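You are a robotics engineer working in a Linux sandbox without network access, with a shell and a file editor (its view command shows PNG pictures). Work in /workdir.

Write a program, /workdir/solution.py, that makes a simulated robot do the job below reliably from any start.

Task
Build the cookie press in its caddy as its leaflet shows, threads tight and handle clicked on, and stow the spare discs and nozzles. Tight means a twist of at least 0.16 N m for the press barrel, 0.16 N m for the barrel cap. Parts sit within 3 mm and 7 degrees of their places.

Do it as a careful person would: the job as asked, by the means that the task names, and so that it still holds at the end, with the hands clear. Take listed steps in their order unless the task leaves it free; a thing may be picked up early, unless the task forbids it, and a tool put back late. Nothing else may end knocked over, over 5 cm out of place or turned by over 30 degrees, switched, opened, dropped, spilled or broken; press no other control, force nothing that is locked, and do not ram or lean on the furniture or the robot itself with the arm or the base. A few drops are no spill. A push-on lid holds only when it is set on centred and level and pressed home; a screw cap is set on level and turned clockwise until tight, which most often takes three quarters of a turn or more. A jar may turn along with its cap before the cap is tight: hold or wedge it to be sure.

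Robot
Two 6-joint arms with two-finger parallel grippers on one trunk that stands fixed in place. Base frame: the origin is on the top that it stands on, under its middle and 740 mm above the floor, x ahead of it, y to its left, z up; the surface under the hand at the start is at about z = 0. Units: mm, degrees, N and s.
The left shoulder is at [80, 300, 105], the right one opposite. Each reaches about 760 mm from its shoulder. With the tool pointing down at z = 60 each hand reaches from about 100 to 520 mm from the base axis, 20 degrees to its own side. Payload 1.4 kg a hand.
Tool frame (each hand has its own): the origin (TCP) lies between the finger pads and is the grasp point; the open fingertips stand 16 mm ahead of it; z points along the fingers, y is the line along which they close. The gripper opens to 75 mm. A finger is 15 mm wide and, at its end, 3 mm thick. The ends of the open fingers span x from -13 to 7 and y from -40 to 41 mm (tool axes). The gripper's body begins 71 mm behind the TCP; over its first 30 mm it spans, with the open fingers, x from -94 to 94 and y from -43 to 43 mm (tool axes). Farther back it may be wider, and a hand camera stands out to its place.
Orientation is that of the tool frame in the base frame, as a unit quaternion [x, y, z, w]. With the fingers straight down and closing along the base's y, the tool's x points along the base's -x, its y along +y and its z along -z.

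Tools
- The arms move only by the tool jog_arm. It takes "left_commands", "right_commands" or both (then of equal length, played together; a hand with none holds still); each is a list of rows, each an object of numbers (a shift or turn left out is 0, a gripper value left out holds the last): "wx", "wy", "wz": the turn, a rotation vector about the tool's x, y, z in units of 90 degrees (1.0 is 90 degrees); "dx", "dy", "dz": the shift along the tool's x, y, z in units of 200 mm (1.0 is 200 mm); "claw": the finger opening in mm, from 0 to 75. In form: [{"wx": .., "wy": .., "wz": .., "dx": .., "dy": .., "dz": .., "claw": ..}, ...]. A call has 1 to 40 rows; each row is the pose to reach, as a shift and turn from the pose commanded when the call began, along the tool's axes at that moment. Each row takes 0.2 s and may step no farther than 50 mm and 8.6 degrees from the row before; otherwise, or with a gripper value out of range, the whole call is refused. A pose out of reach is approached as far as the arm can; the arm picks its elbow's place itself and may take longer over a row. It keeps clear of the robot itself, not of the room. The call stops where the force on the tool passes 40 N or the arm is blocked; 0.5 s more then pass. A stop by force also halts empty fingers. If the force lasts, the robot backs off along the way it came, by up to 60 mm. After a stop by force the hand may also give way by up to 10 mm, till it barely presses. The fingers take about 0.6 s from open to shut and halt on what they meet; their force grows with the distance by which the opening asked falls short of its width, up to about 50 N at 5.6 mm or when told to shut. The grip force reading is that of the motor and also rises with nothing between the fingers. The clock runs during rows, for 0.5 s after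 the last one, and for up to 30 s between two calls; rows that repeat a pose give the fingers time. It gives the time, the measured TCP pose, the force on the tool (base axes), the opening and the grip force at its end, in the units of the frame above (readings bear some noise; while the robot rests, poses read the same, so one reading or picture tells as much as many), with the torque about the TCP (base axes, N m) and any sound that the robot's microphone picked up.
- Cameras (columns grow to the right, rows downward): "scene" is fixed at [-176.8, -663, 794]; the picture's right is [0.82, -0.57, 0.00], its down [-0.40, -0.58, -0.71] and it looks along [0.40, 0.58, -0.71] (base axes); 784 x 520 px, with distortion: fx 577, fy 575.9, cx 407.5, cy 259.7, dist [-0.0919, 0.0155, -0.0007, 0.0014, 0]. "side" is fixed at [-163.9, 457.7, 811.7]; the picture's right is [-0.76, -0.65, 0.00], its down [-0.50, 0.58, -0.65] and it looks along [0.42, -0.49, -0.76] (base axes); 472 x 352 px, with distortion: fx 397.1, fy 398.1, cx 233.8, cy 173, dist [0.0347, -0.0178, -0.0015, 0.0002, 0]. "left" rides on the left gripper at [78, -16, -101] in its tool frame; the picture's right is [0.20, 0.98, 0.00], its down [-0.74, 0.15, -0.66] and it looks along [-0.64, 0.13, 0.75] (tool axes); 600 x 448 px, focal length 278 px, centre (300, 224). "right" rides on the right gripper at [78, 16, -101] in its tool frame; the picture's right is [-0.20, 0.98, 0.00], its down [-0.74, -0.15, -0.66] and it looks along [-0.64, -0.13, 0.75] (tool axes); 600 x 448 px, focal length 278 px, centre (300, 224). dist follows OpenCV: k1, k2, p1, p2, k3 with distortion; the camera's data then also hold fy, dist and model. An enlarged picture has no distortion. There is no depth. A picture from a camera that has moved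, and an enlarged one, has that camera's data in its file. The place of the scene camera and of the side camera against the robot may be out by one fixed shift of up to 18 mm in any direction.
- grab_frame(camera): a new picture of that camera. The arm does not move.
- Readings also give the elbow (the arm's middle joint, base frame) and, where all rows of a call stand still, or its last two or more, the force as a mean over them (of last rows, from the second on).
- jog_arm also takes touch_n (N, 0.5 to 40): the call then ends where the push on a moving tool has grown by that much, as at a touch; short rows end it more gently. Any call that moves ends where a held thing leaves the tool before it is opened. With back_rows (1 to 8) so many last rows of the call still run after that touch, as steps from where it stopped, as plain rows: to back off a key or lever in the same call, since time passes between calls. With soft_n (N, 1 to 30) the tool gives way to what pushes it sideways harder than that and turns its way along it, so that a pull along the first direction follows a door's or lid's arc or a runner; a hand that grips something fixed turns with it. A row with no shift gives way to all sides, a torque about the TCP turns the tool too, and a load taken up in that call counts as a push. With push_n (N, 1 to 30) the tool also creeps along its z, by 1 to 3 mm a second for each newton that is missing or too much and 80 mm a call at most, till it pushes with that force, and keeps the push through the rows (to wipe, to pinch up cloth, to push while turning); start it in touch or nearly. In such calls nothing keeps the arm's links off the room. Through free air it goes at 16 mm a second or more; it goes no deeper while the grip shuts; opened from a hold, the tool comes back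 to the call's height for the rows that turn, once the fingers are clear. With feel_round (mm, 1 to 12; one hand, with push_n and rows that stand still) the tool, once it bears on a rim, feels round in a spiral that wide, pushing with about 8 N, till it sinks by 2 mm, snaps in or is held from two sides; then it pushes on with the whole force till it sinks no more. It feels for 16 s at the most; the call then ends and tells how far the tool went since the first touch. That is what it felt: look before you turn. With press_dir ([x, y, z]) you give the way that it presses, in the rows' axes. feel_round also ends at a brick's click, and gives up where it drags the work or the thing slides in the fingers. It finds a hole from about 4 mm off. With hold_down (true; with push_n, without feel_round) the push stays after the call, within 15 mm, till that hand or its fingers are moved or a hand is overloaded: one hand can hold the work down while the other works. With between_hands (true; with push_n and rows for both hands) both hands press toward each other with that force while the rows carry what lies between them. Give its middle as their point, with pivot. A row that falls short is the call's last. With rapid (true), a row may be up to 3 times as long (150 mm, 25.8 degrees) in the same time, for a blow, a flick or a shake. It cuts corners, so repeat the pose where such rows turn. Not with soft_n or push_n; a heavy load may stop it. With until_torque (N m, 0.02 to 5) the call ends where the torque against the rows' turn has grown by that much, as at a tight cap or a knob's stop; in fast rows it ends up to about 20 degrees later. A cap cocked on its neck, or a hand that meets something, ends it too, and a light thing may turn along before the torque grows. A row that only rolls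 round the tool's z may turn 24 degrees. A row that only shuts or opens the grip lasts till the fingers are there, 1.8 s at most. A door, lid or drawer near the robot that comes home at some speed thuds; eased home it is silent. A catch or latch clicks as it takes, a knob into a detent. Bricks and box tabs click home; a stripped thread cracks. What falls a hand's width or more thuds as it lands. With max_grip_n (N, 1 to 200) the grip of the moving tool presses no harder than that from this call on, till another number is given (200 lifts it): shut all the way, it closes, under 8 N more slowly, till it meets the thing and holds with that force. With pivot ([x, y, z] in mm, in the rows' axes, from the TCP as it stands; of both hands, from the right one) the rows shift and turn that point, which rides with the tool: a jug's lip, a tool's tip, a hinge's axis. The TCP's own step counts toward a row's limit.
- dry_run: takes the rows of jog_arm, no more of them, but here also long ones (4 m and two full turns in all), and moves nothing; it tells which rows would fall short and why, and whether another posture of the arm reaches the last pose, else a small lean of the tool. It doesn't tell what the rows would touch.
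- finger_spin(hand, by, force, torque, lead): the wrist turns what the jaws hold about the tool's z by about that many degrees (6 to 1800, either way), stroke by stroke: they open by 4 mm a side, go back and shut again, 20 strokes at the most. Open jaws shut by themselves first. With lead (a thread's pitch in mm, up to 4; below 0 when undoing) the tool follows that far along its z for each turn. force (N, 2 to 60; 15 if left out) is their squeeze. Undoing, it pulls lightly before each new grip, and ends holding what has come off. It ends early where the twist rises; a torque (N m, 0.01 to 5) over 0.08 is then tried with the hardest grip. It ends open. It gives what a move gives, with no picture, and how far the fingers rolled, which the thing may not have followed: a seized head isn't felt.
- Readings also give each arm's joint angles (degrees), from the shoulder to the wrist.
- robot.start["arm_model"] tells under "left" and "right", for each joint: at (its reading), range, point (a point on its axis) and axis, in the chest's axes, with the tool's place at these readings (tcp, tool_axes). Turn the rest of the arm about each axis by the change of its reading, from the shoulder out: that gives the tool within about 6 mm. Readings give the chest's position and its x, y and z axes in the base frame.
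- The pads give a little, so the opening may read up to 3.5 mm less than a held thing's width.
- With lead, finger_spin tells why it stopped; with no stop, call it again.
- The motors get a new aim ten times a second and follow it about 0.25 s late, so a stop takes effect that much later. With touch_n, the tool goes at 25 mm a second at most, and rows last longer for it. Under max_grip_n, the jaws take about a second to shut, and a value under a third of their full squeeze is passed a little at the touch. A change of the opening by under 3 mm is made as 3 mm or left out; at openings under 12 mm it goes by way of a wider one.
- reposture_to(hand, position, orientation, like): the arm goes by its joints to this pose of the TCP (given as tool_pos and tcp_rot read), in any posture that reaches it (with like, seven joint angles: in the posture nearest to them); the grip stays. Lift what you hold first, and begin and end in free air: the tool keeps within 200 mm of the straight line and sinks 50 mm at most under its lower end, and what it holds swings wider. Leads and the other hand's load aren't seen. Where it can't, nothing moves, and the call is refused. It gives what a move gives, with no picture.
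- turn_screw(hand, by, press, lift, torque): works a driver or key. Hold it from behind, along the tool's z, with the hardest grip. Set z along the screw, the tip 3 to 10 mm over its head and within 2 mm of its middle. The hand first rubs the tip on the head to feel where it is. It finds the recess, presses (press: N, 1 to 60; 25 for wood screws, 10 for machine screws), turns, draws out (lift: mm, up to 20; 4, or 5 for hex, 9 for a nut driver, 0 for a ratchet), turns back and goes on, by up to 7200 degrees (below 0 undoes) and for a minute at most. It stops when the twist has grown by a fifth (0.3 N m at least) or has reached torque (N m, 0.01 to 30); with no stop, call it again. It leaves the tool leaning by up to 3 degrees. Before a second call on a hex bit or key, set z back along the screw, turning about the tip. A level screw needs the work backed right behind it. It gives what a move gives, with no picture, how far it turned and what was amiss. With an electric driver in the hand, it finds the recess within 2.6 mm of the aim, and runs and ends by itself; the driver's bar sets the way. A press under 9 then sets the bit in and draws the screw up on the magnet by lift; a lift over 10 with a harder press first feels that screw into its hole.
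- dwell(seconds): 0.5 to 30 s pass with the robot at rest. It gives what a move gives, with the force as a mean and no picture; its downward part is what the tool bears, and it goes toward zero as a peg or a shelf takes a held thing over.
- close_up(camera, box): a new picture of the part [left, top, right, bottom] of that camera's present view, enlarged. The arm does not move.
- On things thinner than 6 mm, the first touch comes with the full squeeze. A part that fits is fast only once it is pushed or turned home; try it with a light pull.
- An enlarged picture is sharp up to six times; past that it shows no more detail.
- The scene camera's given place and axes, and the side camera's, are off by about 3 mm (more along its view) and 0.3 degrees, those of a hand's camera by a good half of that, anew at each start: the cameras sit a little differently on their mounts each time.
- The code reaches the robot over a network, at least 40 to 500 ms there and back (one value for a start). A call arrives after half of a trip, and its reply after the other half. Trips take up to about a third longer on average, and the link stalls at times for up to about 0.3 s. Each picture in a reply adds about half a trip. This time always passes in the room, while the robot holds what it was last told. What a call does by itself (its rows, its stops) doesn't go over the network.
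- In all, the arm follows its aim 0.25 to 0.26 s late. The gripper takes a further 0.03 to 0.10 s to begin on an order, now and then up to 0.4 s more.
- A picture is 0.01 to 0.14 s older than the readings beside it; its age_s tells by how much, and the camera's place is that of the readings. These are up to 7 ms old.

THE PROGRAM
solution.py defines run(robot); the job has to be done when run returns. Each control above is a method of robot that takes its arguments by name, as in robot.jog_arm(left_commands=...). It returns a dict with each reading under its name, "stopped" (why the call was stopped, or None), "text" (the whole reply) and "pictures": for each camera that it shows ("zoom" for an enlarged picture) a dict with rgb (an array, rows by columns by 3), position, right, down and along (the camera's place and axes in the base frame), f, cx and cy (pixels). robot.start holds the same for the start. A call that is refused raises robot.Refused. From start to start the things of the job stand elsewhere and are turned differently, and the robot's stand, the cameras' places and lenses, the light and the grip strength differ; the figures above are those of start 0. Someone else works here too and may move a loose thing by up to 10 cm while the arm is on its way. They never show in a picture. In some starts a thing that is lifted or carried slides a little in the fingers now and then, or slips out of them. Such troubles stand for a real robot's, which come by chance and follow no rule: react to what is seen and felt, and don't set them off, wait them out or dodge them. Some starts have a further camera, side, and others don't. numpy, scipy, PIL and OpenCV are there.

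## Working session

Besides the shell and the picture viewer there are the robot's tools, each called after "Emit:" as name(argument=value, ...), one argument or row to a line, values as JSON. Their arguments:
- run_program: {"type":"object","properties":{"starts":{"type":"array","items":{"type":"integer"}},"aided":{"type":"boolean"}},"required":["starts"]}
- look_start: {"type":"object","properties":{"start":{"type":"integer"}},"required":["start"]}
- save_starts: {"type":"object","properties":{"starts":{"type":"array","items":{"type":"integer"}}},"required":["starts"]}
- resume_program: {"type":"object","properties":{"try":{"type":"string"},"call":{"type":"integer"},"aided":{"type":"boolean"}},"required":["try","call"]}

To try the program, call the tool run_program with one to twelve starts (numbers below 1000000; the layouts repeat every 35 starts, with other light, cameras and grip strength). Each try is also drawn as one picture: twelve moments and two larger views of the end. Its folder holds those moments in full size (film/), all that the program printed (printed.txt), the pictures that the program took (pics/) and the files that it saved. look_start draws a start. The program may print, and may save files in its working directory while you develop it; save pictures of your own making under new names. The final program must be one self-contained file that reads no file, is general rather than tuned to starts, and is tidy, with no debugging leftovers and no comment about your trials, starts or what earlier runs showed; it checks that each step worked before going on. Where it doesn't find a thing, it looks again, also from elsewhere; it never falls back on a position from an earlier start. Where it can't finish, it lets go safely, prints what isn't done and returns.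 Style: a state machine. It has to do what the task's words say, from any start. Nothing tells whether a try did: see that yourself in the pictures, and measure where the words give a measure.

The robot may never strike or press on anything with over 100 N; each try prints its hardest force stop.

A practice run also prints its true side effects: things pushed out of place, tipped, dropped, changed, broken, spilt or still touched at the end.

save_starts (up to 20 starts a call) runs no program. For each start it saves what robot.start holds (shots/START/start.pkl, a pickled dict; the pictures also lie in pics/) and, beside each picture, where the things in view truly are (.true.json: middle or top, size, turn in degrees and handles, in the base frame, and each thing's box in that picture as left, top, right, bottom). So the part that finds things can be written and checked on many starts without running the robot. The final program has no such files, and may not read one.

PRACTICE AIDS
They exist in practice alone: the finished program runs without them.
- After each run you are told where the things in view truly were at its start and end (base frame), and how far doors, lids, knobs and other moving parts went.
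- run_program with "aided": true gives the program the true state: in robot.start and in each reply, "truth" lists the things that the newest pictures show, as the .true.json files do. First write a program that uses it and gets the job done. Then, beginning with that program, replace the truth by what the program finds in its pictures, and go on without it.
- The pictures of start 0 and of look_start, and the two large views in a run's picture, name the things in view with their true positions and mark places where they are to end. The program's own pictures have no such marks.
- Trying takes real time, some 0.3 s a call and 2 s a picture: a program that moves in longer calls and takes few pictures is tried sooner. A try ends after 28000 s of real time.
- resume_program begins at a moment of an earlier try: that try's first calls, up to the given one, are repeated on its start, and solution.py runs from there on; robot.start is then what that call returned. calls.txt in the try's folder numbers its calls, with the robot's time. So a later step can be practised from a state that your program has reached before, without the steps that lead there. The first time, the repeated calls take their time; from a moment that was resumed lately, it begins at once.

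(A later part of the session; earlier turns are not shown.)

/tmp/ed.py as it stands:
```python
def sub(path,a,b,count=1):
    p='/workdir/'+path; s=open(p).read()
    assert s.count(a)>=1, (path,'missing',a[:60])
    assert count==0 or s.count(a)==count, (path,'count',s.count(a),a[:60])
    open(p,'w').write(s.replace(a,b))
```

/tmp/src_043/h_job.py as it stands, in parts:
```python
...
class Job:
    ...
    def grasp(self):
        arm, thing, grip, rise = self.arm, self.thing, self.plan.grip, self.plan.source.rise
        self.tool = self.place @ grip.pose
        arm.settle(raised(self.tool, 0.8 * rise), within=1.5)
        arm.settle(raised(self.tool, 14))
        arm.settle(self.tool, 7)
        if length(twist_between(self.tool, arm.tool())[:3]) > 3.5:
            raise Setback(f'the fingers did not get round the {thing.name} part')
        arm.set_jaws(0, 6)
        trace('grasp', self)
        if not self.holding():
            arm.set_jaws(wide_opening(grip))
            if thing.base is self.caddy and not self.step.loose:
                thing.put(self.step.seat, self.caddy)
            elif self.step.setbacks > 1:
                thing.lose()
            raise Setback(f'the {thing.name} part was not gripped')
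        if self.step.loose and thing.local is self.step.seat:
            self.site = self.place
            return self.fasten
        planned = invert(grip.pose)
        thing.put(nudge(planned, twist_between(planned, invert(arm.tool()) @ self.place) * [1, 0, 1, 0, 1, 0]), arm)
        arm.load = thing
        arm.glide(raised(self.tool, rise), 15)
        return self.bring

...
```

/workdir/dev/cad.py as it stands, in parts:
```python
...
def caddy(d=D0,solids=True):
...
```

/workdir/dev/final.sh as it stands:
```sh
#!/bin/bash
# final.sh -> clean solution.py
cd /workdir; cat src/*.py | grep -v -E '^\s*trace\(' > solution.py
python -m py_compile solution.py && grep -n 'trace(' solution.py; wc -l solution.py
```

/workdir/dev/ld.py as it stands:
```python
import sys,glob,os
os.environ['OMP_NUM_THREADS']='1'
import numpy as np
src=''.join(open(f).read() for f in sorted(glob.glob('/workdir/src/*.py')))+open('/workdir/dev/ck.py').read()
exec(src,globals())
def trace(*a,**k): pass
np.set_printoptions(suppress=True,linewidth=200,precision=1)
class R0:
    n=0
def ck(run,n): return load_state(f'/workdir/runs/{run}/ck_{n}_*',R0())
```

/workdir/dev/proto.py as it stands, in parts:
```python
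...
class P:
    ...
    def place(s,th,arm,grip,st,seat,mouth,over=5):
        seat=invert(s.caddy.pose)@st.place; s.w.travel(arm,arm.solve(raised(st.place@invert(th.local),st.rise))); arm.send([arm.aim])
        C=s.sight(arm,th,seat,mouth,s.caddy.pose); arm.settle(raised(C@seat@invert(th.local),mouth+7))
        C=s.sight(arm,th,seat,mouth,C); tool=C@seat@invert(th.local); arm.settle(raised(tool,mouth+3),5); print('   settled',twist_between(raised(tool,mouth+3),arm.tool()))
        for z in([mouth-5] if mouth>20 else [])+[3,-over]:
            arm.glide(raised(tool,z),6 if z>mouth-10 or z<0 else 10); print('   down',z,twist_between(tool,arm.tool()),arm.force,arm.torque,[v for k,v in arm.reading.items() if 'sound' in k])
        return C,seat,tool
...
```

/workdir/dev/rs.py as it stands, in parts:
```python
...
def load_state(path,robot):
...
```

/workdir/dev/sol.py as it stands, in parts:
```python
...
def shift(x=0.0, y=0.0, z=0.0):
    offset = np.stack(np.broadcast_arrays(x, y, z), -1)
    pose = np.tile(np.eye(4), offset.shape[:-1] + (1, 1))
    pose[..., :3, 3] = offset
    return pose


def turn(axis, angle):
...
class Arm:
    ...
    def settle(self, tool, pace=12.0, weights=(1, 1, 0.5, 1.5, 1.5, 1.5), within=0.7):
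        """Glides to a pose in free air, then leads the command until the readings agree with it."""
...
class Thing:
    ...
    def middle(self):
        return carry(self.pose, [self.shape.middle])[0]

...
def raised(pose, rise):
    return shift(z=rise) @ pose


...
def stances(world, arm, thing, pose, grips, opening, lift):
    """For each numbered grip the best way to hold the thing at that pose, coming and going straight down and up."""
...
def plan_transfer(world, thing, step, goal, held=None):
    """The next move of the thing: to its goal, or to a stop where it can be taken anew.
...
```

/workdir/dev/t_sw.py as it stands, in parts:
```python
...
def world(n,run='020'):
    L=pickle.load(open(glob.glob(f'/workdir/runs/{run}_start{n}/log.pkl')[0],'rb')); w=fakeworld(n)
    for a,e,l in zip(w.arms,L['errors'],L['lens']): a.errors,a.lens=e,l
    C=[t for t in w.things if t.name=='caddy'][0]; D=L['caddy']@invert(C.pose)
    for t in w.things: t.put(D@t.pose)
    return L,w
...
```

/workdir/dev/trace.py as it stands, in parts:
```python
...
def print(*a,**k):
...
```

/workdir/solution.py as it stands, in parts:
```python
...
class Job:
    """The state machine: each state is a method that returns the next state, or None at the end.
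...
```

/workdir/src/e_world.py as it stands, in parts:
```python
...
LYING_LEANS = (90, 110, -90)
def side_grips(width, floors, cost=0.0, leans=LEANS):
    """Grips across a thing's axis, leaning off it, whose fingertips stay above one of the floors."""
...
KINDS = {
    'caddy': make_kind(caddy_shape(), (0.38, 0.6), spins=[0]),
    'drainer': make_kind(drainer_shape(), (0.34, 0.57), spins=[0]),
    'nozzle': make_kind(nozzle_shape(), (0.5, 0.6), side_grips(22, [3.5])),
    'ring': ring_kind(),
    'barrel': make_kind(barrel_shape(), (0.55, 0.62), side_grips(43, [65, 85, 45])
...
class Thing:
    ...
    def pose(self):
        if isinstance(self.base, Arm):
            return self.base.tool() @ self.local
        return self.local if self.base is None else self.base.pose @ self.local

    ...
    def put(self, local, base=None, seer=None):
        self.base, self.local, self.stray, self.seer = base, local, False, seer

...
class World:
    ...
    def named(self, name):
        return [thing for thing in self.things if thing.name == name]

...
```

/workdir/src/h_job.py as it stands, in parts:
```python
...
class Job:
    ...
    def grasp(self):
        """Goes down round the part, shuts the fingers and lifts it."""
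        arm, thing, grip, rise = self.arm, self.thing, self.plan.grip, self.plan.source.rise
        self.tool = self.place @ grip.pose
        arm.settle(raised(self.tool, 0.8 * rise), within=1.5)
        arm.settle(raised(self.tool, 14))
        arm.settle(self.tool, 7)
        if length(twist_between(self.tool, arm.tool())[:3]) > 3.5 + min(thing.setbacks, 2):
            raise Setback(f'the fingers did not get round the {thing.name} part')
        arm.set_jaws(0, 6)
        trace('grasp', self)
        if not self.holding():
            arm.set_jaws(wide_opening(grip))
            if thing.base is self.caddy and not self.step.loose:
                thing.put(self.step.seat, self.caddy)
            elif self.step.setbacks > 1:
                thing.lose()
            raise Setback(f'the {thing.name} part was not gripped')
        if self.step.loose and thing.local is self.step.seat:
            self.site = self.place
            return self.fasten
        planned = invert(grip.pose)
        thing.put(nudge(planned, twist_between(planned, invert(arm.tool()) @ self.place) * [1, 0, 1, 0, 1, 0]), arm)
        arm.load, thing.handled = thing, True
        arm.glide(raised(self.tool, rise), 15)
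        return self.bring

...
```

```bash
cd /workdir/dev; cat slides.py | head -30; for r in 042 044 045 047 048 049; do python slides.py $r | cut -c1-170; done; cat inj2.py rs.py resume.txt
```

```text
import re,glob,sys,numpy as np,collections
M=collections.defaultdict(list); n=0
for f in sorted(glob.glob('/workdir/runs/0*/log.txt')):
    run=f.split('/')[-2]
    if run[:3]<sys.argv[1]: continue
    fresh=False
    for l in open(f):
        if re.match(r'\d+\s+grasp \d',l): fresh=True
        if 'left the' in l or 'thud' in l: print(run,l.strip()[:150])
        m=re.search(r'\[(\d+)\] in hand (\w+) m=([\d.]+) moved \[(.*?)\] err \[(.*?)\] tilt (\d+)',l)
        if m and fresh:
            fresh=False; n+=1; mv=np.array(m[4].split(),float); e=np.array(m[5].split(),float); d=mv[:3]-e
            M[m[2]].append(float(m[3]))
            if np.linalg.norm(d[:2])>4.5 or abs(d[2])>6 or np.abs(mv[3:]).max()>3 or min(abs(int(m[6])-k) for k in(0,90,180))>4: print(run,m[1],m[2],m[3],'true slide',d.round(1),'rot',mv[3:],'tilt',m[6])
print(n)
for k,v in M.items(): print(k,np.sort(v))
042_start411883 93 barrel 0.60 true slide [4.3 3.2 0.1] rot [ 3.  -0.2 -0. ] tilt 1
042_start715085 89 ring 0.51 true slide [ 0.9  0.5 -6.3] rot [ 0.1 -0.1  0.1] tilt 0
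042_start792545 102 barrel 0.73 true slide [-2.  -4.2  3.2] rot [-1.2  0.4  0. ] tilt 1
042_start792545 109 plunger 0.85 true slide [-1.  -4.5  0.6] rot [ 0.2  0.2 -0. ] tilt 0
042_start912664 108 barrel 0.74 true slide [-2.  -4.6  1.6] rot [-1.3  0.7  0. ] tilt 1
042_start912664 115 plunger 0.50 true slide [  0.7   0.4 -16.4] rot [ 1.  -0.3  0. ] tilt 1
043_start80 14 ring 0.36 true slide [ 0.1 -1.   2.7] rot [-6.2 -3.2  0.1] tilt 1
044_start33960 97 barrel 0.78 true slide [ 1.8  5.7 -3.3] rot [ 0.1 -0.3 -0. ] tilt 2
044_start744990 111 plunger 0.55 true slide [ -2.5   6.2 -12.4] rot [5.7 3.  0. ] tilt 1
044_start849247 105 barrel 0.73 true slide [-1.9 -4.4  2.9] rot [-1.4  1.   0. ] tilt 0
044_start890623 97 barrel 0.75 true slide [-3.1 -3.4  2. ] rot [-1.1  1.1 -0. ] tilt 1
045_start130533 97 barrel 0.67 true slide [4.  7.8 1.2] rot [0.8 0.5 0. ] tilt 2
045_start130533 100 barrel 0.76 true slide [-3.8 -3.6  3.7] rot [-1.1  1.3 -0. ] tilt 1
045_start283486 373 !! stopped: stopped in row 5 (left hand): the held thing left the tool; the commanded pose is now the measured one None
045_start538670 108 barrel 0.80 true slide [4.4 3.6 0.2] rot [ 0.2 -0.1 -0. ] tilt 2
045_start60181 100 barrel 0.76 true slide [-3.2 -3.3  1.2] rot [-1.3  1.   0. ] tilt 0
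045_start624318 91 nozzle 0.37 true slide [7.6 2.1 0.7] rot [ 1.  -1.5  0. ] tilt 0
046_start80 206 !! Setback: the plunger part has left the hand
046_start80 63 plunger 0.75 true slide [-1.4  2.   2. ] rot [-3.2  0.8 -0.5] tilt 89
048_start183715 80 nozzle 0.73 true slide [ 5.5 -1.6  2.7] rot [-0.3  0.3 -0. ] tilt 1
048_start447369 91 barrel 0.79 true slide [-3.6  3.  -2. ] rot [-0.   0.1  0. ] tilt 2
048_start874511 74 nozzle 0.85 true slide [-5.3 -1.7 -0.3] rot [0.6 0.1 0. ] tilt 0
049_start152364 105 barrel 0.70 true slide [-4.3 -3.7  3.4] rot [-1.6  1.6  0. ] tilt 0
049_start709385 103 barrel 0.69 true slide [-3.3 -3.5  3.1] rot [-1.   1.1 -0. ] tilt 1
755
green [0.12 0.2  0.23 0.25 0.26 0.27 0.31 0.31 0.31 0.32 0.32 0.33 0.33 0.34
 0.35 0.36 0.36 0.37 0.37 0.37 0.37 0.38 0.39 0.39 0.4  0.4  0.4  0.42
 0.42 0.42 0.42 0.42 0.43 0.43 0.44 0.45 0.47 0.48 0.49 0.5  0.5  0.51
 0.52 0.52 0.53 0.54 0.6  0.66]
blue [0.29 0.32 0.33 0.33 0.35 0.36 0.36 0.36 0.36 0.36 0.36 0.37 0.37 0.37
 0.38 0.38 0.39 0.39 0.39 0.42 0.42 0.42 0.42 0.43 0.43 0.43 0.43 0.44
 0.44 0.44 0.45 0.48 0.48 0.49 0.49 0.5  0.5  0.5  0.51 0.51 0.52 0.53
 0.53 0.54 0.55 0.56 0.56 0.63]
yellow [0.36 0.36 0.37 0.38 0.4  0.41 0.42 0.42 0.43 0.43 0.43 0.43 0.44 0.44
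 0.45 0.46 0.47 0.47 0.47 0.48 0.49 0.49 0.5  0.5  0.51 0.51 0.51 0.52
 0.52 0.52 0.52 0.53 0.53 0.54 0.54 0.54 0.54 0.54 0.55 0.56 0.56 0.57
 0.57 0.57 0.59 0.59 0.62 0.64 0.65]
purple [0.28 0.28 0.29 0.31 0.32 0.32 0.33 0.33 0.35 0.36 0.36 0.37 0.37 0.38
 0.38 0.38 0.38 0.39 0.4  0.4  0.41 0.41 0.41 0.41 0.41 0.42 0.42 0.42
 0.42 0.43 0.43 0.43 0.45 0.45 0.45 0.45 0.46 0.47 0.47 0.47 0.47 0.47
 0.48 0.48 0.48 0.49 0.49 0.52]
nozzle [0.37 0.57 0.57 0.59 0.59 0.6  0.6  0.6  0.6  0.6  0.61 0.61 0.61 0.62
 0.62 0.62 0.62 0.62 0.62 0.62 0.62 0.62 0.62 0.62 0.63 0.63 0.63 0.63
 0.63 0.63 0.63 0.63 0.64 0.64 0.64 0.64 0.64 0.64 0.64 0.64 0.64 0.64
 0.64 0.65 0.65 0.65 0.65 0.65 0.65 0.65 0.65 0.65 0.65 0.65 0.65 0.65
 0.65 0.65 0.65 0.65 0.65 0.65 0.65 0.65 0.65 0.66 0.66 0.66 0.66 0.66
 0.66 0.66 0.66 0.66 0.66 0.66 0.67 0.67 0.67 0.67 0.67 0.67 0.67 0.67
 0.67 0.67 0.67 0.67 0.67 0.67 0.67 0.67 0.68 0.68 0.68 0.68 0.68 0.68
 0.68 0.68 0.69 0.69 0.69 0.69 0.69 0.69 0.7  0.7  0.7  0.71 0.71 0.71
 0.71 0.71 0.72 0.72 0.73 0.73 0.73 0.73 0.75 0.75 0.75 0.75 0.75 0.75
 0.75 0.76 0.76 0.76 0.77 0.77 0.77 0.77 0.77 0.78 0.78 0.78 0.78 0.78
 0.79 0.79 0.79 0.79 0.79 0.79 0.8  0.81 0.81 0.81 0.81 0.82 0.82 0.82
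 0.82 0.82 0.82 0.82 0.82 0.82 0.82 0.82 0.82 0.82 0.83 0.83 0.83 0.83
 0.83 0.83 0.83 0.83 0.83 0.83 0.84 0.84 0.84 0.84 0.84 0.84 0.84 0.84
 0.84 0.84 0.84 0.84 0.84 0.84 0.84 0.85 0.85 0.85 0.85 0.85 0.85 0.85
 0.85 0.85 0.85 0.85 0.85 0.86 0.86 0.86 0.87]
ring [0.34 0.35 0.35 0.36 0.36 0.37 0.38 0.4  0.4  0.41 0.41 0.42 0.43 0.44
 0.45 0.46 0.46 0.46 0.47 0.47 0.47 0.47 0.48 0.48 0.49 0.49 0.49 0.5
 0.5  0.5  0.51 0.51 0.51 0.51 0.51 0.51 0.51 0.51 0.52 0.52 0.53 0.53
 0.54 0.54 0.54 0.54 0.56 0.57 0.58 0.62]
red [0.55 0.59 0.59 0.6  0.6  0.61 0.63 0.63 0.64 0.65 0.65 0.65 0.66 0.67
 0.69 0.69 0.69 0.69 0.69 0.7  0.7  0.7  0.7  0.71 0.71 0.71 0.71 0.71
 0.71 0.71 0.72 0.72 0.72 0.72 0.72 0.72 0.72 0.72 0.72 0.73 0.73 0.74
 0.74 0.75 0.75 0.75 0.75 0.77]
barrel [0.6  0.62 0.65 0.67 0.67 0.68 0.68 0.68 0.69 0.69 0.69 0.69 0.69 0.69
 0.7  0.7  0.7  0.7  0.7  0.7  0.7  0.7  0.7  0.7  0.71 0.71 0.71 0.71
 0.71 0.71 0.71 0.71 0.71 0.72 0.72 0.72 0.72 0.72 0.72 0.72 0.72 0.72
 0.73 0.73 0.73 0.73 0.73 0.73 0.73 0.73 0.73 0.73 0.74 0.74 0.74 0.74
 0.74 0.74 0.74 0.74 0.74 0.74 0.74 0.74 0.74 0.74 0.74 0.75 0.75 0.75
 0.75 0.75 0.75 0.75 0.75 0.76 0.76 0.76 0.76 0.76 0.76 0.76 0.76 0.76
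 0.76 0.78 0.78 0.78 0.78 0.78 0.78 0.78 0.79 0.79 0.79 0.79 0.79 0.79
 0.8  0.8  0.8  0.8  0.8  0.8  0.8  0.8  0.8  0.81 0.83]
plunger [0.5  0.55 0.69 0.75 0.79 0.79 0.79 0.79 0.8  0.81 0.81 0.81 0.81 0.81
 0.81 0.82 0.82 0.82 0.82 0.82 0.82 0.82 0.83 0.83 0.83 0.83 0.83 0.83
 0.83 0.83 0.83 0.83 0.83 0.84 0.84 0.84 0.84 0.84 0.84 0.84 0.84 0.84
 0.84 0.85 0.85 0.85 0.85 0.85 0.85 0.85 0.86]
cap [0.57 0.58 0.59 0.6  0.61 0.63 0.65 0.65 0.65 0.66 0.66 0.68 0.68 0.69
 0.69 0.69 0.7  0.71 0.71 0.73 0.73 0.74 0.75 0.76 0.77 0.77 0.77 0.77
 0.77 0.77 0.77 0.78 0.78 0.78 0.78 0.78 0.78 0.78 0.78 0.79 0.79 0.79
 0.79 0.79 0.79 0.8  0.8  0.81 0.81 0.81 0.82 0.83]
handle [0.39 0.4  0.41 0.42 0.42 0.43 0.43 0.43 0.44 0.44 0.44 0.45 0.45 0.45
 0.45 0.45 0.45 0.46 0.46 0.46 0.46 0.47 0.47 0.47 0.47 0.47 0.47 0.48
 0.48 0.48 0.48 0.49 0.49 0.49 0.49 0.49 0.5  0.5  0.5  0.5  0.5  0.51
 0.51 0.52 0.53 0.54 0.56]
044_start33960 97 barrel 0.78 true slide [ 1.8  5.7 -3.3] rot [ 0.1 -0.3 -0. ] tilt 2
044_start744990 111 plunger 0.55 true slide [ -2.5   6.2 -12.4] rot [5.7 3.  0. ] tilt 1
044_start849247 105 barrel 0.73 true slide [-1.9 -4.4  2.9] rot [-1.4  1.   0. ] tilt 0
044_start890623 97 barrel 0.75 true slide [-3.1 -3.4  2. ] rot [-1.1  1.1 -0. ] tilt 1
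045_start130533 97 barrel 0.67 true slide [4.  7.8 1.2] rot [0.8 0.5 0. ] tilt 2
045_start130533 100 barrel 0.76 true slide [-3.8 -3.6  3.7] rot [-1.1  1.3 -0. ] tilt 1
045_start283486 373 !! stopped: stopped in row 5 (left hand): the held thing left the tool; the commanded pose is now the measured one None
045_start538670 108 barrel 0.80 true slide [4.4 3.6 0.2] rot [ 0.2 -0.1 -0. ] tilt 2
045_start60181 100 barrel 0.76 true slide [-3.2 -3.3  1.2] rot [-1.3  1.   0. ] tilt 0
045_start624318 91 nozzle 0.37 true slide [7.6 2.1 0.7] rot [ 1.  -1.5  0. ] tilt 0
046_start80 206 !! Setback: the plunger part has left the hand
046_start80 63 plunger 0.75 true slide [-1.4  2.   2. ] rot [-3.2  0.8 -0.5] tilt 89
048_start183715 80 nozzle 0.73 true slide [ 5.5 -1.6  2.7] rot [-0.3  0.3 -0. ] tilt 1
048_start447369 91 barrel 0.79 true slide [-3.6  3.  -2. ] rot [-0.   0.1  0. ] tilt 2
048_start874511 74 nozzle 0.85 true slide [-5.3 -1.7 -0.3] rot [0.6 0.1 0. ] tilt 0
049_start152364 105 barrel 0.70 true slide [-4.3 -3.7  3.4] rot [-1.6  1.6  0. ] tilt 0
049_start709385 103 barrel 0.69 true slide [-3.3 -3.5  3.1] rot [-1.   1.1 -0. ] tilt 1
624
green [0.12 0.2  0.23 0.25 0.27 0.31 0.31 0.31 0.32 0.32 0.33 0.33 0.34 0.35
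 0.36 0.36 0.37 0.37 0.37 0.39 0.4  0.4  0.42 0.42 0.42 0.43 0.43 0.44
 0.45 0.47 0.48 0.49 0.5  0.5  0.51 0.52 0.52 0.53 0.54 0.6 ]
blue [0.29 0.32 0.33 0.35 0.36 0.36 0.36 0.36 0.36 0.36 0.37 0.37 0.37 0.38
 0.38 0.39 0.39 0.42 0.42 0.42 0.42 0.43 0.43 0.44 0.44 0.44 0.45 0.48
 0.48 0.49 0.49 0.5  0.51 0.52 0.53 0.53 0.54 0.55 0.56 0.56]
yellow [0.36 0.36 0.37 0.38 0.4  0.41 0.42 0.42 0.43 0.43 0.44 0.46 0.47 0.47
 0.47 0.48 0.49 0.49 0.5  0.5  0.51 0.51 0.52 0.52 0.52 0.52 0.53 0.53
 0.54 0.54 0.54 0.54 0.54 0.55 0.56 0.56 0.57 0.59 0.59 0.62 0.64]
purple [0.28 0.28 0.29 0.31 0.32 0.32 0.33 0.33 0.35 0.36 0.37 0.37 0.38 0.38
 0.38 0.38 0.39 0.4  0.41 0.41 0.41 0.41 0.42 0.42 0.42 0.43 0.43 0.43
 0.45 0.45 0.45 0.46 0.47 0.47 0.47 0.47 0.48 0.49 0.49 0.52]
nozzle [0.37 0.57 0.57 0.59 0.59 0.6  0.6  0.6  0.61 0.62 0.62 0.62 0.62 0.62
 0.62 0.62 0.62 0.63 0.63 0.63 0.63 0.63 0.63 0.63 0.64 0.64 0.64 0.64
 0.64 0.64 0.64 0.64 0.64 0.65 0.65 0.65 0.65 0.65 0.65 0.65 0.65 0.65
 0.65 0.65 0.65 0.65 0.65 0.65 0.65 0.65 0.65 0.65 0.65 0.65 0.66 0.66
 0.66 0.66 0.66 0.66 0.66 0.66 0.66 0.67 0.67 0.67 0.67 0.67 0.67 0.67
 0.67 0.67 0.67 0.67 0.67 0.67 0.67 0.68 0.68 0.68 0.68 0.68 0.68 0.68
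 0.69 0.69 0.69 0.69 0.69 0.7  0.7  0.71 0.71 0.71 0.71 0.72 0.72 0.73
 0.73 0.73 0.75 0.75 0.75 0.75 0.75 0.76 0.76 0.76 0.77 0.77 0.77 0.77
 0.78 0.78 0.78 0.78 0.79 0.79 0.79 0.79 0.79 0.81 0.81 0.81 0.81 0.82
 0.82 0.82 0.82 0.82 0.82 0.82 0.82 0.82 0.82 0.83 0.83 0.83 0.83 0.83
 0.83 0.83 0.83 0.84 0.84 0.84 0.84 0.84 0.84 0.84 0.84 0.84 0.84 0.84
 0.84 0.84 0.85 0.85 0.85 0.85 0.85 0.85 0.85 0.85 0.85 0.86 0.86 0.86
 0.87]
ring [0.35 0.35 0.36 0.37 0.4  0.41 0.41 0.42 0.43 0.44 0.46 0.46 0.47 0.47
 0.47 0.48 0.48 0.49 0.49 0.49 0.5  0.5  0.5  0.51 0.51 0.51 0.51 0.51
 0.52 0.52 0.53 0.53 0.54 0.54 0.54 0.54 0.56 0.57 0.58 0.62]
red [0.55 0.59 0.59 0.6  0.61 0.63 0.63 0.64 0.65 0.65 0.67 0.69 0.69 0.69
 0.69 0.69 0.7  0.7  0.71 0.71 0.71 0.71 0.71 0.71 0.72 0.72 0.72 0.72
 0.72 0.72 0.72 0.73 0.74 0.74 0.75 0.75 0.75 0.75 0.77]
barrel [0.62 0.67 0.67 0.68 0.68 0.69 0.69 0.69 0.69 0.7  0.7  0.7  0.7  0.7
 0.7  0.7  0.7  0.7  0.71 0.71 0.71 0.71 0.71 0.71 0.71 0.71 0.72 0.72
 0.72 0.72 0.72 0.72 0.72 0.73 0.73 0.73 0.73 0.73 0.73 0.73 0.73 0.74
 0.74 0.74 0.74 0.74 0.74 0.74 0.74 0.74 0.74 0.74 0.74 0.74 0.75 0.75
 0.75 0.75 0.75 0.75 0.75 0.76 0.76 0.76 0.76 0.76 0.76 0.76 0.76 0.76
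 0.78 0.78 0.78 0.78 0.78 0.79 0.79 0.79 0.79 0.79 0.79 0.8  0.8  0.8
 0.8  0.8  0.8  0.8  0.8  0.81 0.83]
plunger [0.55 0.69 0.75 0.79 0.79 0.79 0.8  0.81 0.81 0.81 0.81 0.81 0.81 0.82
 0.82 0.82 0.82 0.82 0.82 0.82 0.83 0.83 0.83 0.83 0.83 0.83 0.83 0.84
 0.84 0.84 0.84 0.84 0.84 0.84 0.84 0.84 0.85 0.85 0.85 0.85 0.85 0.86]
cap [0.57 0.58 0.6  0.61 0.65 0.65 0.65 0.66 0.66 0.68 0.68 0.69 0.69 0.69
 0.7  0.71 0.71 0.73 0.73 0.75 0.76 0.77 0.77 0.77 0.77 0.77 0.77 0.78
 0.78 0.78 0.78 0.78 0.79 0.79 0.79 0.79 0.8  0.8  0.81 0.81 0.81 0.82
 0.83]
handle [0.39 0.41 0.42 0.42 0.43 0.43 0.43 0.44 0.44 0.44 0.45 0.45 0.45 0.45
 0.45 0.46 0.46 0.46 0.47 0.47 0.47 0.47 0.47 0.48 0.48 0.48 0.49 0.49
 0.49 0.5  0.5  0.5  0.5  0.51 0.51 0.52 0.53 0.54 0.56]
045_start130533 97 barrel 0.67 true slide [4.  7.8 1.2] rot [0.8 0.5 0. ] tilt 2
045_start130533 100 barrel 0.76 true slide [-3.8 -3.6  3.7] rot [-1.1  1.3 -0. ] tilt 1
045_start283486 373 !! stopped: stopped in row 5 (left hand): the held thing left the tool; the commanded pose is now the measured one None
045_start538670 108 barrel 0.80 true slide [4.4 3.6 0.2] rot [ 0.2 -0.1 -0. ] tilt 2
045_start60181 100 barrel 0.76 true slide [-3.2 -3.3  1.2] rot [-1.3  1.   0. ] tilt 0
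045_start624318 91 nozzle 0.37 true slide [7.6 2.1 0.7] rot [ 1.  -1.5  0. ] tilt 0
046_start80 206 !! Setback: the plunger part has left the hand
046_start80 63 plunger 0.75 true slide [-1.4  2.   2. ] rot [-3.2  0.8 -0.5] tilt 89
048_start183715 80 nozzle 0.73 true slide [ 5.5 -1.6  2.7] rot [-0.3  0.3 -0. ] tilt 1
048_start447369 91 barrel 0.79 true slide [-3.6  3.  -2. ] rot [-0.   0.1  0. ] tilt 2
048_start874511 74 nozzle 0.85 true slide [-5.3 -1.7 -0.3] rot [0.6 0.1 0. ] tilt 0
049_start152364 105 barrel 0.70 true slide [-4.3 -3.7  3.4] rot [-1.6  1.6  0. ] tilt 0
049_start709385 103 barrel 0.69 true slide [-3.3 -3.5  3.1] rot [-1.   1.1 -0. ] tilt 1
499
green [0.12 0.2  0.23 0.25 0.27 0.31 0.31 0.32 0.33 0.34 0.35 0.36 0.36 0.37
 0.37 0.39 0.4  0.4  0.42 0.42 0.42 0.43 0.43 0.44 0.45 0.47 0.48 0.49
 0.5  0.52 0.54 0.6 ]
blue [0.29 0.32 0.33 0.35 0.36 0.36 0.36 0.36 0.36 0.37 0.37 0.38 0.38 0.39
 0.42 0.42 0.42 0.43 0.43 0.44 0.44 0.45 0.48 0.48 0.49 0.49 0.5  0.52
 0.53 0.53 0.55 0.56]
yellow [0.36 0.37 0.38 0.4  0.41 0.42 0.42 0.43 0.44 0.46 0.47 0.47 0.47 0.49
 0.5  0.5  0.51 0.51 0.52 0.52 0.53 0.53 0.54 0.54 0.54 0.54 0.56 0.56
 0.57 0.59 0.59 0.62 0.64]
purple [0.28 0.28 0.29 0.31 0.32 0.33 0.33 0.35 0.36 0.37 0.37 0.38 0.38 0.38
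 0.39 0.4  0.41 0.41 0.41 0.42 0.42 0.43 0.45 0.45 0.46 0.47 0.47 0.47
 0.47 0.49 0.49 0.52]
nozzle [0.37 0.57 0.57 0.59 0.59 0.6  0.6  0.6  0.61 0.62 0.62 0.62 0.62 0.62
 0.62 0.62 0.63 0.63 0.63 0.63 0.63 0.63 0.63 0.64 0.64 0.64 0.64 0.64
 0.65 0.65 0.65 0.65 0.65 0.65 0.65 0.65 0.65 0.65 0.65 0.65 0.65 0.65
 0.65 0.65 0.65 0.65 0.66 0.66 0.66 0.66 0.66 0.67 0.67 0.67 0.67 0.67
 0.67 0.67 0.67 0.67 0.67 0.67 0.67 0.67 0.68 0.68 0.68 0.68 0.68 0.68
 0.69 0.69 0.69 0.69 0.7  0.7  0.71 0.71 0.73 0.73 0.75 0.75 0.75 0.75
 0.76 0.76 0.77 0.77 0.78 0.78 0.78 0.78 0.79 0.79 0.79 0.79 0.81 0.81
 0.81 0.81 0.82 0.82 0.82 0.82 0.82 0.82 0.82 0.82 0.82 0.83 0.83 0.83
 0.83 0.83 0.83 0.83 0.84 0.84 0.84 0.84 0.84 0.84 0.84 0.84 0.84 0.85
 0.85 0.85 0.85 0.85 0.85 0.85 0.86 0.86 0.86 0.87]
ring [0.35 0.36 0.37 0.4  0.41 0.41 0.42 0.43 0.44 0.46 0.47 0.47 0.47 0.48
 0.48 0.49 0.49 0.5  0.5  0.51 0.51 0.51 0.51 0.52 0.52 0.53 0.54 0.54
 0.56 0.57 0.58 0.62]
red [0.59 0.59 0.6  0.61 0.63 0.65 0.65 0.67 0.69 0.69 0.69 0.69 0.7  0.7
 0.71 0.71 0.71 0.71 0.72 0.72 0.72 0.72 0.72 0.72 0.73 0.74 0.74 0.75
 0.75 0.75 0.75]
barrel [0.67 0.67 0.68 0.68 0.69 0.69 0.69 0.7  0.7  0.7  0.7  0.7  0.7  0.71
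 0.71 0.71 0.71 0.71 0.71 0.71 0.71 0.72 0.72 0.72 0.72 0.72 0.72 0.72
 0.73 0.73 0.73 0.73 0.73 0.74 0.74 0.74 0.74 0.74 0.74 0.74 0.74 0.74
 0.74 0.75 0.75 0.75 0.75 0.75 0.75 0.76 0.76 0.76 0.76 0.76 0.76 0.76
 0.78 0.78 0.78 0.79 0.79 0.79 0.79 0.79 0.8  0.8  0.8  0.8  0.8  0.8
 0.8  0.83]
plunger [0.69 0.75 0.79 0.79 0.8  0.81 0.81 0.81 0.81 0.81 0.82 0.82 0.82 0.83
 0.83 0.83 0.83 0.83 0.83 0.83 0.84 0.84 0.84 0.84 0.84 0.84 0.84 0.84
 0.84 0.85 0.85 0.85 0.85 0.86]
cap [0.57 0.58 0.6  0.65 0.66 0.66 0.68 0.68 0.69 0.69 0.7  0.71 0.71 0.75
 0.76 0.77 0.77 0.77 0.77 0.78 0.78 0.78 0.78 0.78 0.79 0.79 0.79 0.79
 0.8  0.8  0.81 0.81 0.82 0.83]
handle [0.39 0.42 0.42 0.43 0.43 0.43 0.44 0.44 0.44 0.45 0.45 0.45 0.45 0.46
 0.46 0.46 0.47 0.47 0.47 0.47 0.48 0.48 0.48 0.49 0.49 0.5  0.5  0.51
 0.51 0.52 0.53]
048_start183715 80 nozzle 0.73 true slide [ 5.5 -1.6  2.7] rot [-0.3  0.3 -0. ] tilt 1
048_start447369 91 barrel 0.79 true slide [-3.6  3.  -2. ] rot [-0.   0.1  0. ] tilt 2
048_start874511 74 nozzle 0.85 true slide [-5.3 -1.7 -0.3] rot [0.6 0.1 0. ] tilt 0
049_start152364 105 barrel 0.70 true slide [-4.3 -3.7  3.4] rot [-1.6  1.6  0. ] tilt 0
049_start709385 103 barrel 0.69 true slide [-3.3 -3.5  3.1] rot [-1.   1.1 -0. ] tilt 1
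378
green [0.2  0.23 0.25 0.31 0.31 0.32 0.33 0.34 0.35 0.36 0.36 0.37 0.37 0.4
 0.4  0.42 0.42 0.43 0.43 0.44 0.47 0.49 0.5  0.54]
blue [0.29 0.33 0.35 0.36 0.36 0.36 0.37 0.37 0.38 0.38 0.42 0.42 0.43 0.43
 0.44 0.45 0.48 0.48 0.49 0.5  0.52 0.53 0.55 0.56]
yellow [0.36 0.37 0.4  0.42 0.42 0.44 0.46 0.47 0.47 0.5  0.51 0.51 0.53 0.53
 0.54 0.54 0.54 0.54 0.56 0.56 0.57 0.59 0.59 0.62 0.64]
purple [0.28 0.28 0.31 0.32 0.33 0.33 0.35 0.37 0.37 0.38 0.38 0.39 0.41 0.41
 0.41 0.42 0.42 0.45 0.45 0.46 0.47 0.47 0.47 0.49]
nozzle [0.57 0.57 0.59 0.59 0.6  0.61 0.62 0.62 0.62 0.62 0.62 0.62 0.62 0.63
 0.63 0.63 0.63 0.63 0.63 0.64 0.64 0.64 0.64 0.65 0.65 0.65 0.65 0.65
 0.65 0.65 0.65 0.65 0.65 0.65 0.65 0.65 0.65 0.66 0.66 0.66 0.67 0.67
 0.67 0.67 0.67 0.67 0.67 0.67 0.68 0.68 0.68 0.69 0.69 0.69 0.7  0.7
 0.71 0.71 0.73 0.73 0.75 0.75 0.76 0.76 0.77 0.78 0.78 0.78 0.78 0.79
 0.79 0.81 0.81 0.81 0.82 0.82 0.82 0.82 0.82 0.82 0.82 0.82 0.83 0.83
 0.83 0.83 0.83 0.84 0.84 0.84 0.84 0.84 0.84 0.84 0.85 0.85 0.85 0.85
 0.86 0.86 0.86 0.87]
ring [0.35 0.37 0.4  0.41 0.42 0.43 0.46 0.47 0.47 0.47 0.48 0.48 0.49 0.5
 0.5  0.51 0.51 0.51 0.52 0.53 0.54 0.54 0.56 0.57]
red [0.59 0.59 0.6  0.61 0.63 0.65 0.65 0.69 0.69 0.69 0.7  0.7  0.71 0.71
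 0.71 0.72 0.72 0.72 0.72 0.74 0.75 0.75 0.75 0.75]
barrel [0.68 0.68 0.69 0.69 0.69 0.7  0.7  0.7  0.7  0.7  0.71 0.71 0.71 0.71
 0.71 0.71 0.71 0.72 0.72 0.72 0.72 0.72 0.72 0.72 0.73 0.73 0.73 0.73
 0.74 0.74 0.74 0.74 0.74 0.74 0.74 0.74 0.74 0.75 0.75 0.75 0.75 0.76
 0.76 0.76 0.76 0.78 0.78 0.79 0.79 0.79 0.79 0.79 0.8  0.8  0.8  0.8
 0.83]
plunger [0.79 0.8  0.81 0.81 0.81 0.81 0.82 0.82 0.82 0.83 0.83 0.83 0.84 0.84
 0.84 0.84 0.84 0.84 0.84 0.84 0.84 0.85 0.85 0.85]
cap [0.57 0.6  0.65 0.66 0.66 0.69 0.69 0.7  0.71 0.71 0.75 0.76 0.77 0.77
 0.77 0.78 0.78 0.78 0.79 0.79 0.79 0.8  0.8  0.81 0.81 0.83]
handle [0.39 0.42 0.42 0.43 0.43 0.44 0.44 0.45 0.45 0.45 0.45 0.46 0.46 0.46
 0.47 0.47 0.47 0.48 0.48 0.49 0.49 0.5  0.51 0.51]
048_start183715 80 nozzle 0.73 true slide [ 5.5 -1.6  2.7] rot [-0.3  0.3 -0. ] tilt 1
048_start447369 91 barrel 0.79 true slide [-3.6  3.  -2. ] rot [-0.   0.1  0. ] tilt 2
048_start874511 74 nozzle 0.85 true slide [-5.3 -1.7 -0.3] rot [0.6 0.1 0. ] tilt 0
049_start152364 105 barrel 0.70 true slide [-4.3 -3.7  3.4] rot [-1.6  1.6  0. ] tilt 0
049_start709385 103 barrel 0.69 true slide [-3.3 -3.5  3.1] rot [-1.   1.1 -0. ] tilt 1
253
green [0.2  0.25 0.31 0.31 0.32 0.33 0.34 0.36 0.37 0.4  0.4  0.43 0.44 0.47
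 0.49 0.5 ]
blue [0.29 0.33 0.35 0.36 0.36 0.38 0.38 0.42 0.42 0.43 0.45 0.48 0.48 0.49
 0.52 0.53]
yellow [0.36 0.4  0.42 0.42 0.44 0.46 0.47 0.5  0.53 0.53 0.54 0.56 0.56 0.57
 0.59 0.64]
purple [0.28 0.28 0.32 0.33 0.35 0.37 0.38 0.39 0.41 0.41 0.41 0.42 0.45 0.46
 0.47 0.49]
nozzle [0.57 0.57 0.59 0.61 0.62 0.62 0.62 0.62 0.62 0.63 0.63 0.63 0.63 0.63
 0.64 0.64 0.64 0.65 0.65 0.65 0.65 0.65 0.65 0.65 0.65 0.65 0.66 0.66
 0.66 0.67 0.67 0.67 0.67 0.68 0.69 0.69 0.7  0.71 0.73 0.73 0.75 0.75
 0.76 0.76 0.77 0.78 0.78 0.79 0.81 0.81 0.81 0.82 0.82 0.82 0.82 0.82
 0.82 0.83 0.83 0.83 0.84 0.84 0.84 0.84 0.85 0.85 0.86 0.86]
ring [0.35 0.37 0.4  0.41 0.42 0.47 0.48 0.49 0.5  0.5  0.51 0.51 0.52 0.54
 0.54 0.57]
red [0.59 0.6  0.63 0.65 0.65 0.69 0.69 0.7  0.71 0.71 0.72 0.72 0.74 0.75
 0.75 0.75]
barrel [0.68 0.68 0.69 0.7  0.7  0.7  0.7  0.71 0.71 0.71 0.71 0.72 0.72 0.72
 0.72 0.72 0.73 0.73 0.73 0.74 0.74 0.74 0.74 0.74 0.74 0.75 0.75 0.76
 0.76 0.78 0.78 0.79 0.79 0.79 0.79 0.8  0.8  0.8  0.83]
plunger [0.79 0.8  0.81 0.81 0.82 0.82 0.83 0.83 0.84 0.84 0.84 0.84 0.84 0.84
 0.84 0.85]
cap [0.57 0.6  0.65 0.69 0.71 0.71 0.75 0.76 0.77 0.77 0.78 0.78 0.79 0.79
 0.79 0.8  0.81 0.81]
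handle [0.42 0.43 0.43 0.45 0.45 0.45 0.45 0.46 0.47 0.47 0.47 0.48 0.48 0.49
 0.51 0.51]
049_start152364 105 barrel 0.70 true slide [-4.3 -3.7  3.4] rot [-1.6  1.6  0. ] tilt 0
049_start709385 103 barrel 0.69 true slide [-3.3 -3.5  3.1] rot [-1.   1.1 -0. ] tilt 1
125
green [0.2  0.25 0.31 0.31 0.33 0.34 0.47 0.5 ]
blue [0.29 0.35 0.36 0.36 0.38 0.43 0.52 0.53]
yellow [0.36 0.42 0.44 0.47 0.5  0.53 0.54 0.57]
purple [0.28 0.28 0.32 0.33 0.39 0.45 0.47 0.49]
nozzle [0.57 0.57 0.59 0.61 0.62 0.62 0.63 0.63 0.63 0.65 0.65 0.65 0.65 0.66
 0.66 0.67 0.71 0.73 0.75 0.76 0.76 0.77 0.78 0.78 0.79 0.81 0.82 0.82
 0.82 0.84 0.85 0.86]
ring [0.37 0.4  0.41 0.49 0.5  0.52 0.54 0.57]
red [0.59 0.65 0.65 0.69 0.71 0.71 0.72 0.74]
barrel [0.68 0.69 0.7  0.7  0.71 0.71 0.72 0.72 0.72 0.74 0.74 0.74 0.74 0.76
 0.79 0.79 0.8  0.8  0.8  0.83]
plunger [0.81 0.81 0.82 0.82 0.83 0.83 0.84 0.84]
cap [0.57 0.65 0.71 0.71 0.75 0.76 0.77 0.77 0.81]
handle [0.43 0.43 0.45 0.45 0.47 0.48 0.49 0.51]

def UNTIL(job):
    job.steps=[job.steps[i] for i in (0,1,2,3,8,11)]
    k=KINDS['ring']; k.grips[:]=[g for g in k.grips if g.width==47 and g.lean==-15][1:2]
    done=set(); old=trace
    def tr(kind,*a,**k):
        if kind=='state':
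            n=a[1].__name__
            if n=='bring' and job.step.name=='plunger' and 'c' not in done:
                done.add('c'); say('INJECT drop'); arm=job.arm; p=job.thing.pose
                for ang in (35,-35):
                    t=p@turn(Z,heading((invert(p)@arm.tool())[:3,X]))
                    t=t@shift(z=100)@turn(Y,ang)@shift(z=-100)@invert(t)@arm.tool()
                    if joint_room(arm.solve(t))>3: break
                arm.glide(t); arm.set_jaws(60,6); arm.set_jaws(0,6)
            if n=='bring' and job.step.name=='plunger' and 'c' in done and job.plan.final and job.step.setbacks:
                say('END'); job.step.setbacks=12
        old(kind,*a,**k)
    globals()['trace']=tr
    # stand-in for the barrel, so that only high grips are final
    KINDS['plunger'].grips[:]=[g if g.pose[2,3]>115 else g._replace(lean=g.lean+1000) for g in KINDS['plunger'].grips]

import glob as _g
RESUME=open('/workdir/dev/resume.txt').read().strip()
_ls=load_state
def load_state(path,robot):
    job=_ls(path,robot)
    for s,n in zip(job.steps,leaflet_steps()):
        for k,v in vars(n).items():
            if k not in vars(s) or k in('mouth','leans','lift','play'): setattr(s,k,v)
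    for t in job.world.things:
        for k,v in vars(Thing(t.name)).items(): t.__dict__.setdefault(k,v)
    job.world.__dict__.setdefault('daring',0.0)
    for a in job.arms: a.__dict__.setdefault('troubles',[]); a.__dict__.setdefault('barred',[]); a.sounds=''
    return job
/workdir/runs/039_start80/ck_161_choose_purple.pkl
```

```bash
cd /workdir; cp -r src /tmp/src_049b; python - <<'E'
exec(open('/tmp/ed.py').read())
sub('src/e_world.py',"""side_grips(22, [3.5])),""","""side_grips(22, [3.5]),
                        falls=shift(z=[11, 15.3]) @ turn(Y, [90, 107.4])),""")
sub('src/h_job.py',"""        self.tool = self.place @ grip.pose
        arm.settle(raised(self.tool, 0.8 * rise)""","""        self.tool, thing.handled = self.place @ grip.pose, True
        arm.settle(raised(self.tool, 0.8 * rise)""")
sub('src/h_job.py',"        arm.load, thing.handled = thing, True\n","        arm.load = thing\n")
E
cd dev; python - <<'E' 2>&1 | tail -30
from ld import *
import time
for run,n in (('049_start159849',None),):
    f=sorted(glob.glob(f'/workdir/runs/{run}/ck_*choose_nozzle*'))[0]; j=load_state(f,R0())
    th=[t for t in j.world.named('nozzle') if t.base is None][0]; step=[s for s in j.steps if not s.part][0]
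    p0=th.pose[:3,3].copy()
    for k,fall in enumerate(KINDS['nozzle'].falls):
        for yaw in (0,60,120,180,240,300):
            th.put(shift(250,-250 if k else 200)@turn(Z,yaw)@fall)
            t=time.time(); p=plan_transfer(j.world,th,step,j.caddy.pose@step.seat)
            print(k,yaw,p and (p.arm.name,p.grip.lean,p.final,round(p.cost),p.target.place[:3,3],p.target.place[2,2].round(1)),round(time.time()-t,1))
E
```

```text
0 0 None 21.2
0 60 None 21.1
0 120 None 20.2
0 180 None 20.9
0 240 None 22.6
0 300 None 0.5
1 0 None 0.4
1 60 None 0.4
1 120 None 0.4
1 180 None 0.5
1 240 None 0.5
1 300 None 21.7
```

```bash
cd /workdir/dev; python - <<'E' 2>&1 | tail -40
from ld import *
import time
run='049_start159849'
f=sorted(glob.glob(f'/workdir/runs/{run}/ck_*choose_nozzle*'))[0]; j=load_state(f,R0())
th=[t for t in j.world.named('nozzle') if t.base is None][0]; step=[s for s in j.steps if not s.part][0]
print([(t.name,t.middle.round()) for t in j.world.things if t.known and t.base is None])
grips=dict(enumerate(th.kind.grips))
for k,fall in enumerate(KINDS['nozzle'].falls):
    for yaw in (0,60,120,180,240,300):
        th.put(shift(300,-350)@turn(Z,yaw)@fall)
        print(k,yaw,{a.name:[(grips[n].lean,round(s.cost)) for n,s in stances(j.world,a,th,th.pose,grips,wide_opening,40).items()] for a in j.arms[1:]})
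th.put(shift(300,-350))
print({a.name:[(grips[n].lean,round(s.cost)) for n,s in stances(j.world,a,th,th.pose,grips,wide_opening,40).items()] for a in j.arms[1:]})
E
```

```text
[('caddy', array([289.,   3.,  14.])), ('drainer', array([393., 258.,  11.])), ('cap', array([ 166., -104.,    9.])), ('ring', array([137.,  42.,  14.])), ('handle', array([ 166., -227.,   14.])), ('barrel', array([ 441., -163.,   24.])), ('plunger', array([ 406., -258.,   80.])), ('nozzle', array([198., 397.,  20.])), ('nozzle', array([343., 360.,  20.])), ('nozzle', array([400., 115.,  20.]))]
0 0 {'right': [(70, 6)]}
0 60 {'right': []}
0 120 {'right': [(60, 16), (70, 12), (-45, 22), (-60, 15)]}
0 180 {'right': []}
0 240 {'right': []}
0 300 {'right': []}
1 0 {'right': []}
1 60 {'right': []}
1 120 {'right': [(70, 16), (-60, 31)]}
1 180 {'right': []}
1 240 {'right': []}
1 300 {'right': []}
{'right': [(0, 1), (10, 3), (20, 6), (30, 9), (40, 14), (-15, 4), (-30, 11)]}
```

```bash
cd /workdir; python - <<'E'
exec(open('/tmp/ed.py').read())
sub('src/e_world.py',"""side_grips(22, [3.5]),
                        falls=""","""side_grips(22, [3.5]) + side_grips(22, [3.5], 20, LYING_LEANS),
                        falls=""")
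E
cd dev; cat > nz.py <<'E'
from ld import *
import time
run='049_start159849'
f=sorted(glob.glob(f'/workdir/runs/{run}/ck_*choose_nozzle*'))[0]; j=load_state(f,R0())
th=[t for t in j.world.named('nozzle') if t.base is None][0]; step=[s for s in j.steps if not s.part][0]
k=int(sys.argv[1]); fall=KINDS['nozzle'].falls[k]
for yaw in (0,60,180,300):
    th.put(shift(300,-350)@turn(Z,yaw)@fall); out=[]; t=time.time()
    for hop in range(4):
        p=plan_transfer(j.world,th,step,j.caddy.pose@step.seat)
        out.append(p and (p.arm.name,p.grip.lean,p.final,round(p.cost),p.target.place[:3,3].round().tolist(),float(p.target.place[2,2].round(1))))
        if not p or p.final: break
        th.put(p.target.place)
    print(k,yaw,out,round(time.time()-t,1),flush=True)
E
python nz.py 0 & python nz.py 1; wait
```

```text
1 0 [None] 33.1
0 0 [None] 34.0
0 60 [None] 32.9
1 60 [None] 34.1
0 180 [None] 33.5
1 180 [None] 34.5
0 300 [None] 30.7
1 300 [None] 30.0
```

```bash
cd /workdir; cp /tmp/src_049b/*.py src/; diff -r src /tmp/src_049b && dev/final.sh; grep -n -i -E "trial|start [0-9]|truth|debug|earlier run|open\(|pickle|TODO" solution.py; grep -n "#" solution.py | grep -v -- "-----" | cut -c1-160; grep -n -B2 -A3 "for _, guess" solution.py | head -20; python - <<'E'
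import importlib.util
s=importlib.util.spec_from_file_location('s','/workdir/solution.py'); m=importlib.util.module_from_spec(s); s.loader.exec_module(m); print(m.run, m.Job.SETBACKS_PER_STEP)
E
```

```text
140:    def trace(self, pose, points, tangents):
374:    pixels, normals = view.trace(pose, points, tangents)
398:                pixels, normals = view.trace(pose, points, tangents)
470:        pixels, normals = self.trace(poses, points, tangents)
1438:    pose = turn(Z, np.degrees(np.arctan2(spin[1, 0] - spin[0, 1], np.trace(spin)))) @ rest
2300 solution.py
637:SURELY_FREE = 14.0  # closer to the robot itself than this, a hand may be held back
646:# What the readings don't know: joint offsets, joint give under weight (degrees per N m),
647:# and a twist each at the arm's foot and at its tool.
1007:        self.seer = None  # the arm whose own camera has just placed it
1125:        self.daring = 0.0  # how much of the margins is given up, when no other way is found
1666:        self.out_of_sight = mouth > 100  # too long for the camera of the hand that holds it
1758:    # ---- getting to know the table
1824:    # ---- taking a part
1971:    # ---- bringing it to its place
2247:    # ---- trouble and the end
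1580-                           for best in peaks(scores, spots, 0.5 * shape.reach + 15, 5)
1581-                           if scores[best] > np.interp(shape.reach, [30, 100, 160], [0.25, 0.13, 0.06])]
1582:        for _, guess, period, enough in sorted(candidates, key=lambda found: -found[0])[:len(missing) + len(rests)]:
1583-            middle = carry(guess, [shape.middle])[0]
1584-            if not missing or any(length(thing.middle - middle) < 28 for thing in world.things if thing.standing):
1585-                continue
<function run at 0x7fae4f980720> 18
```

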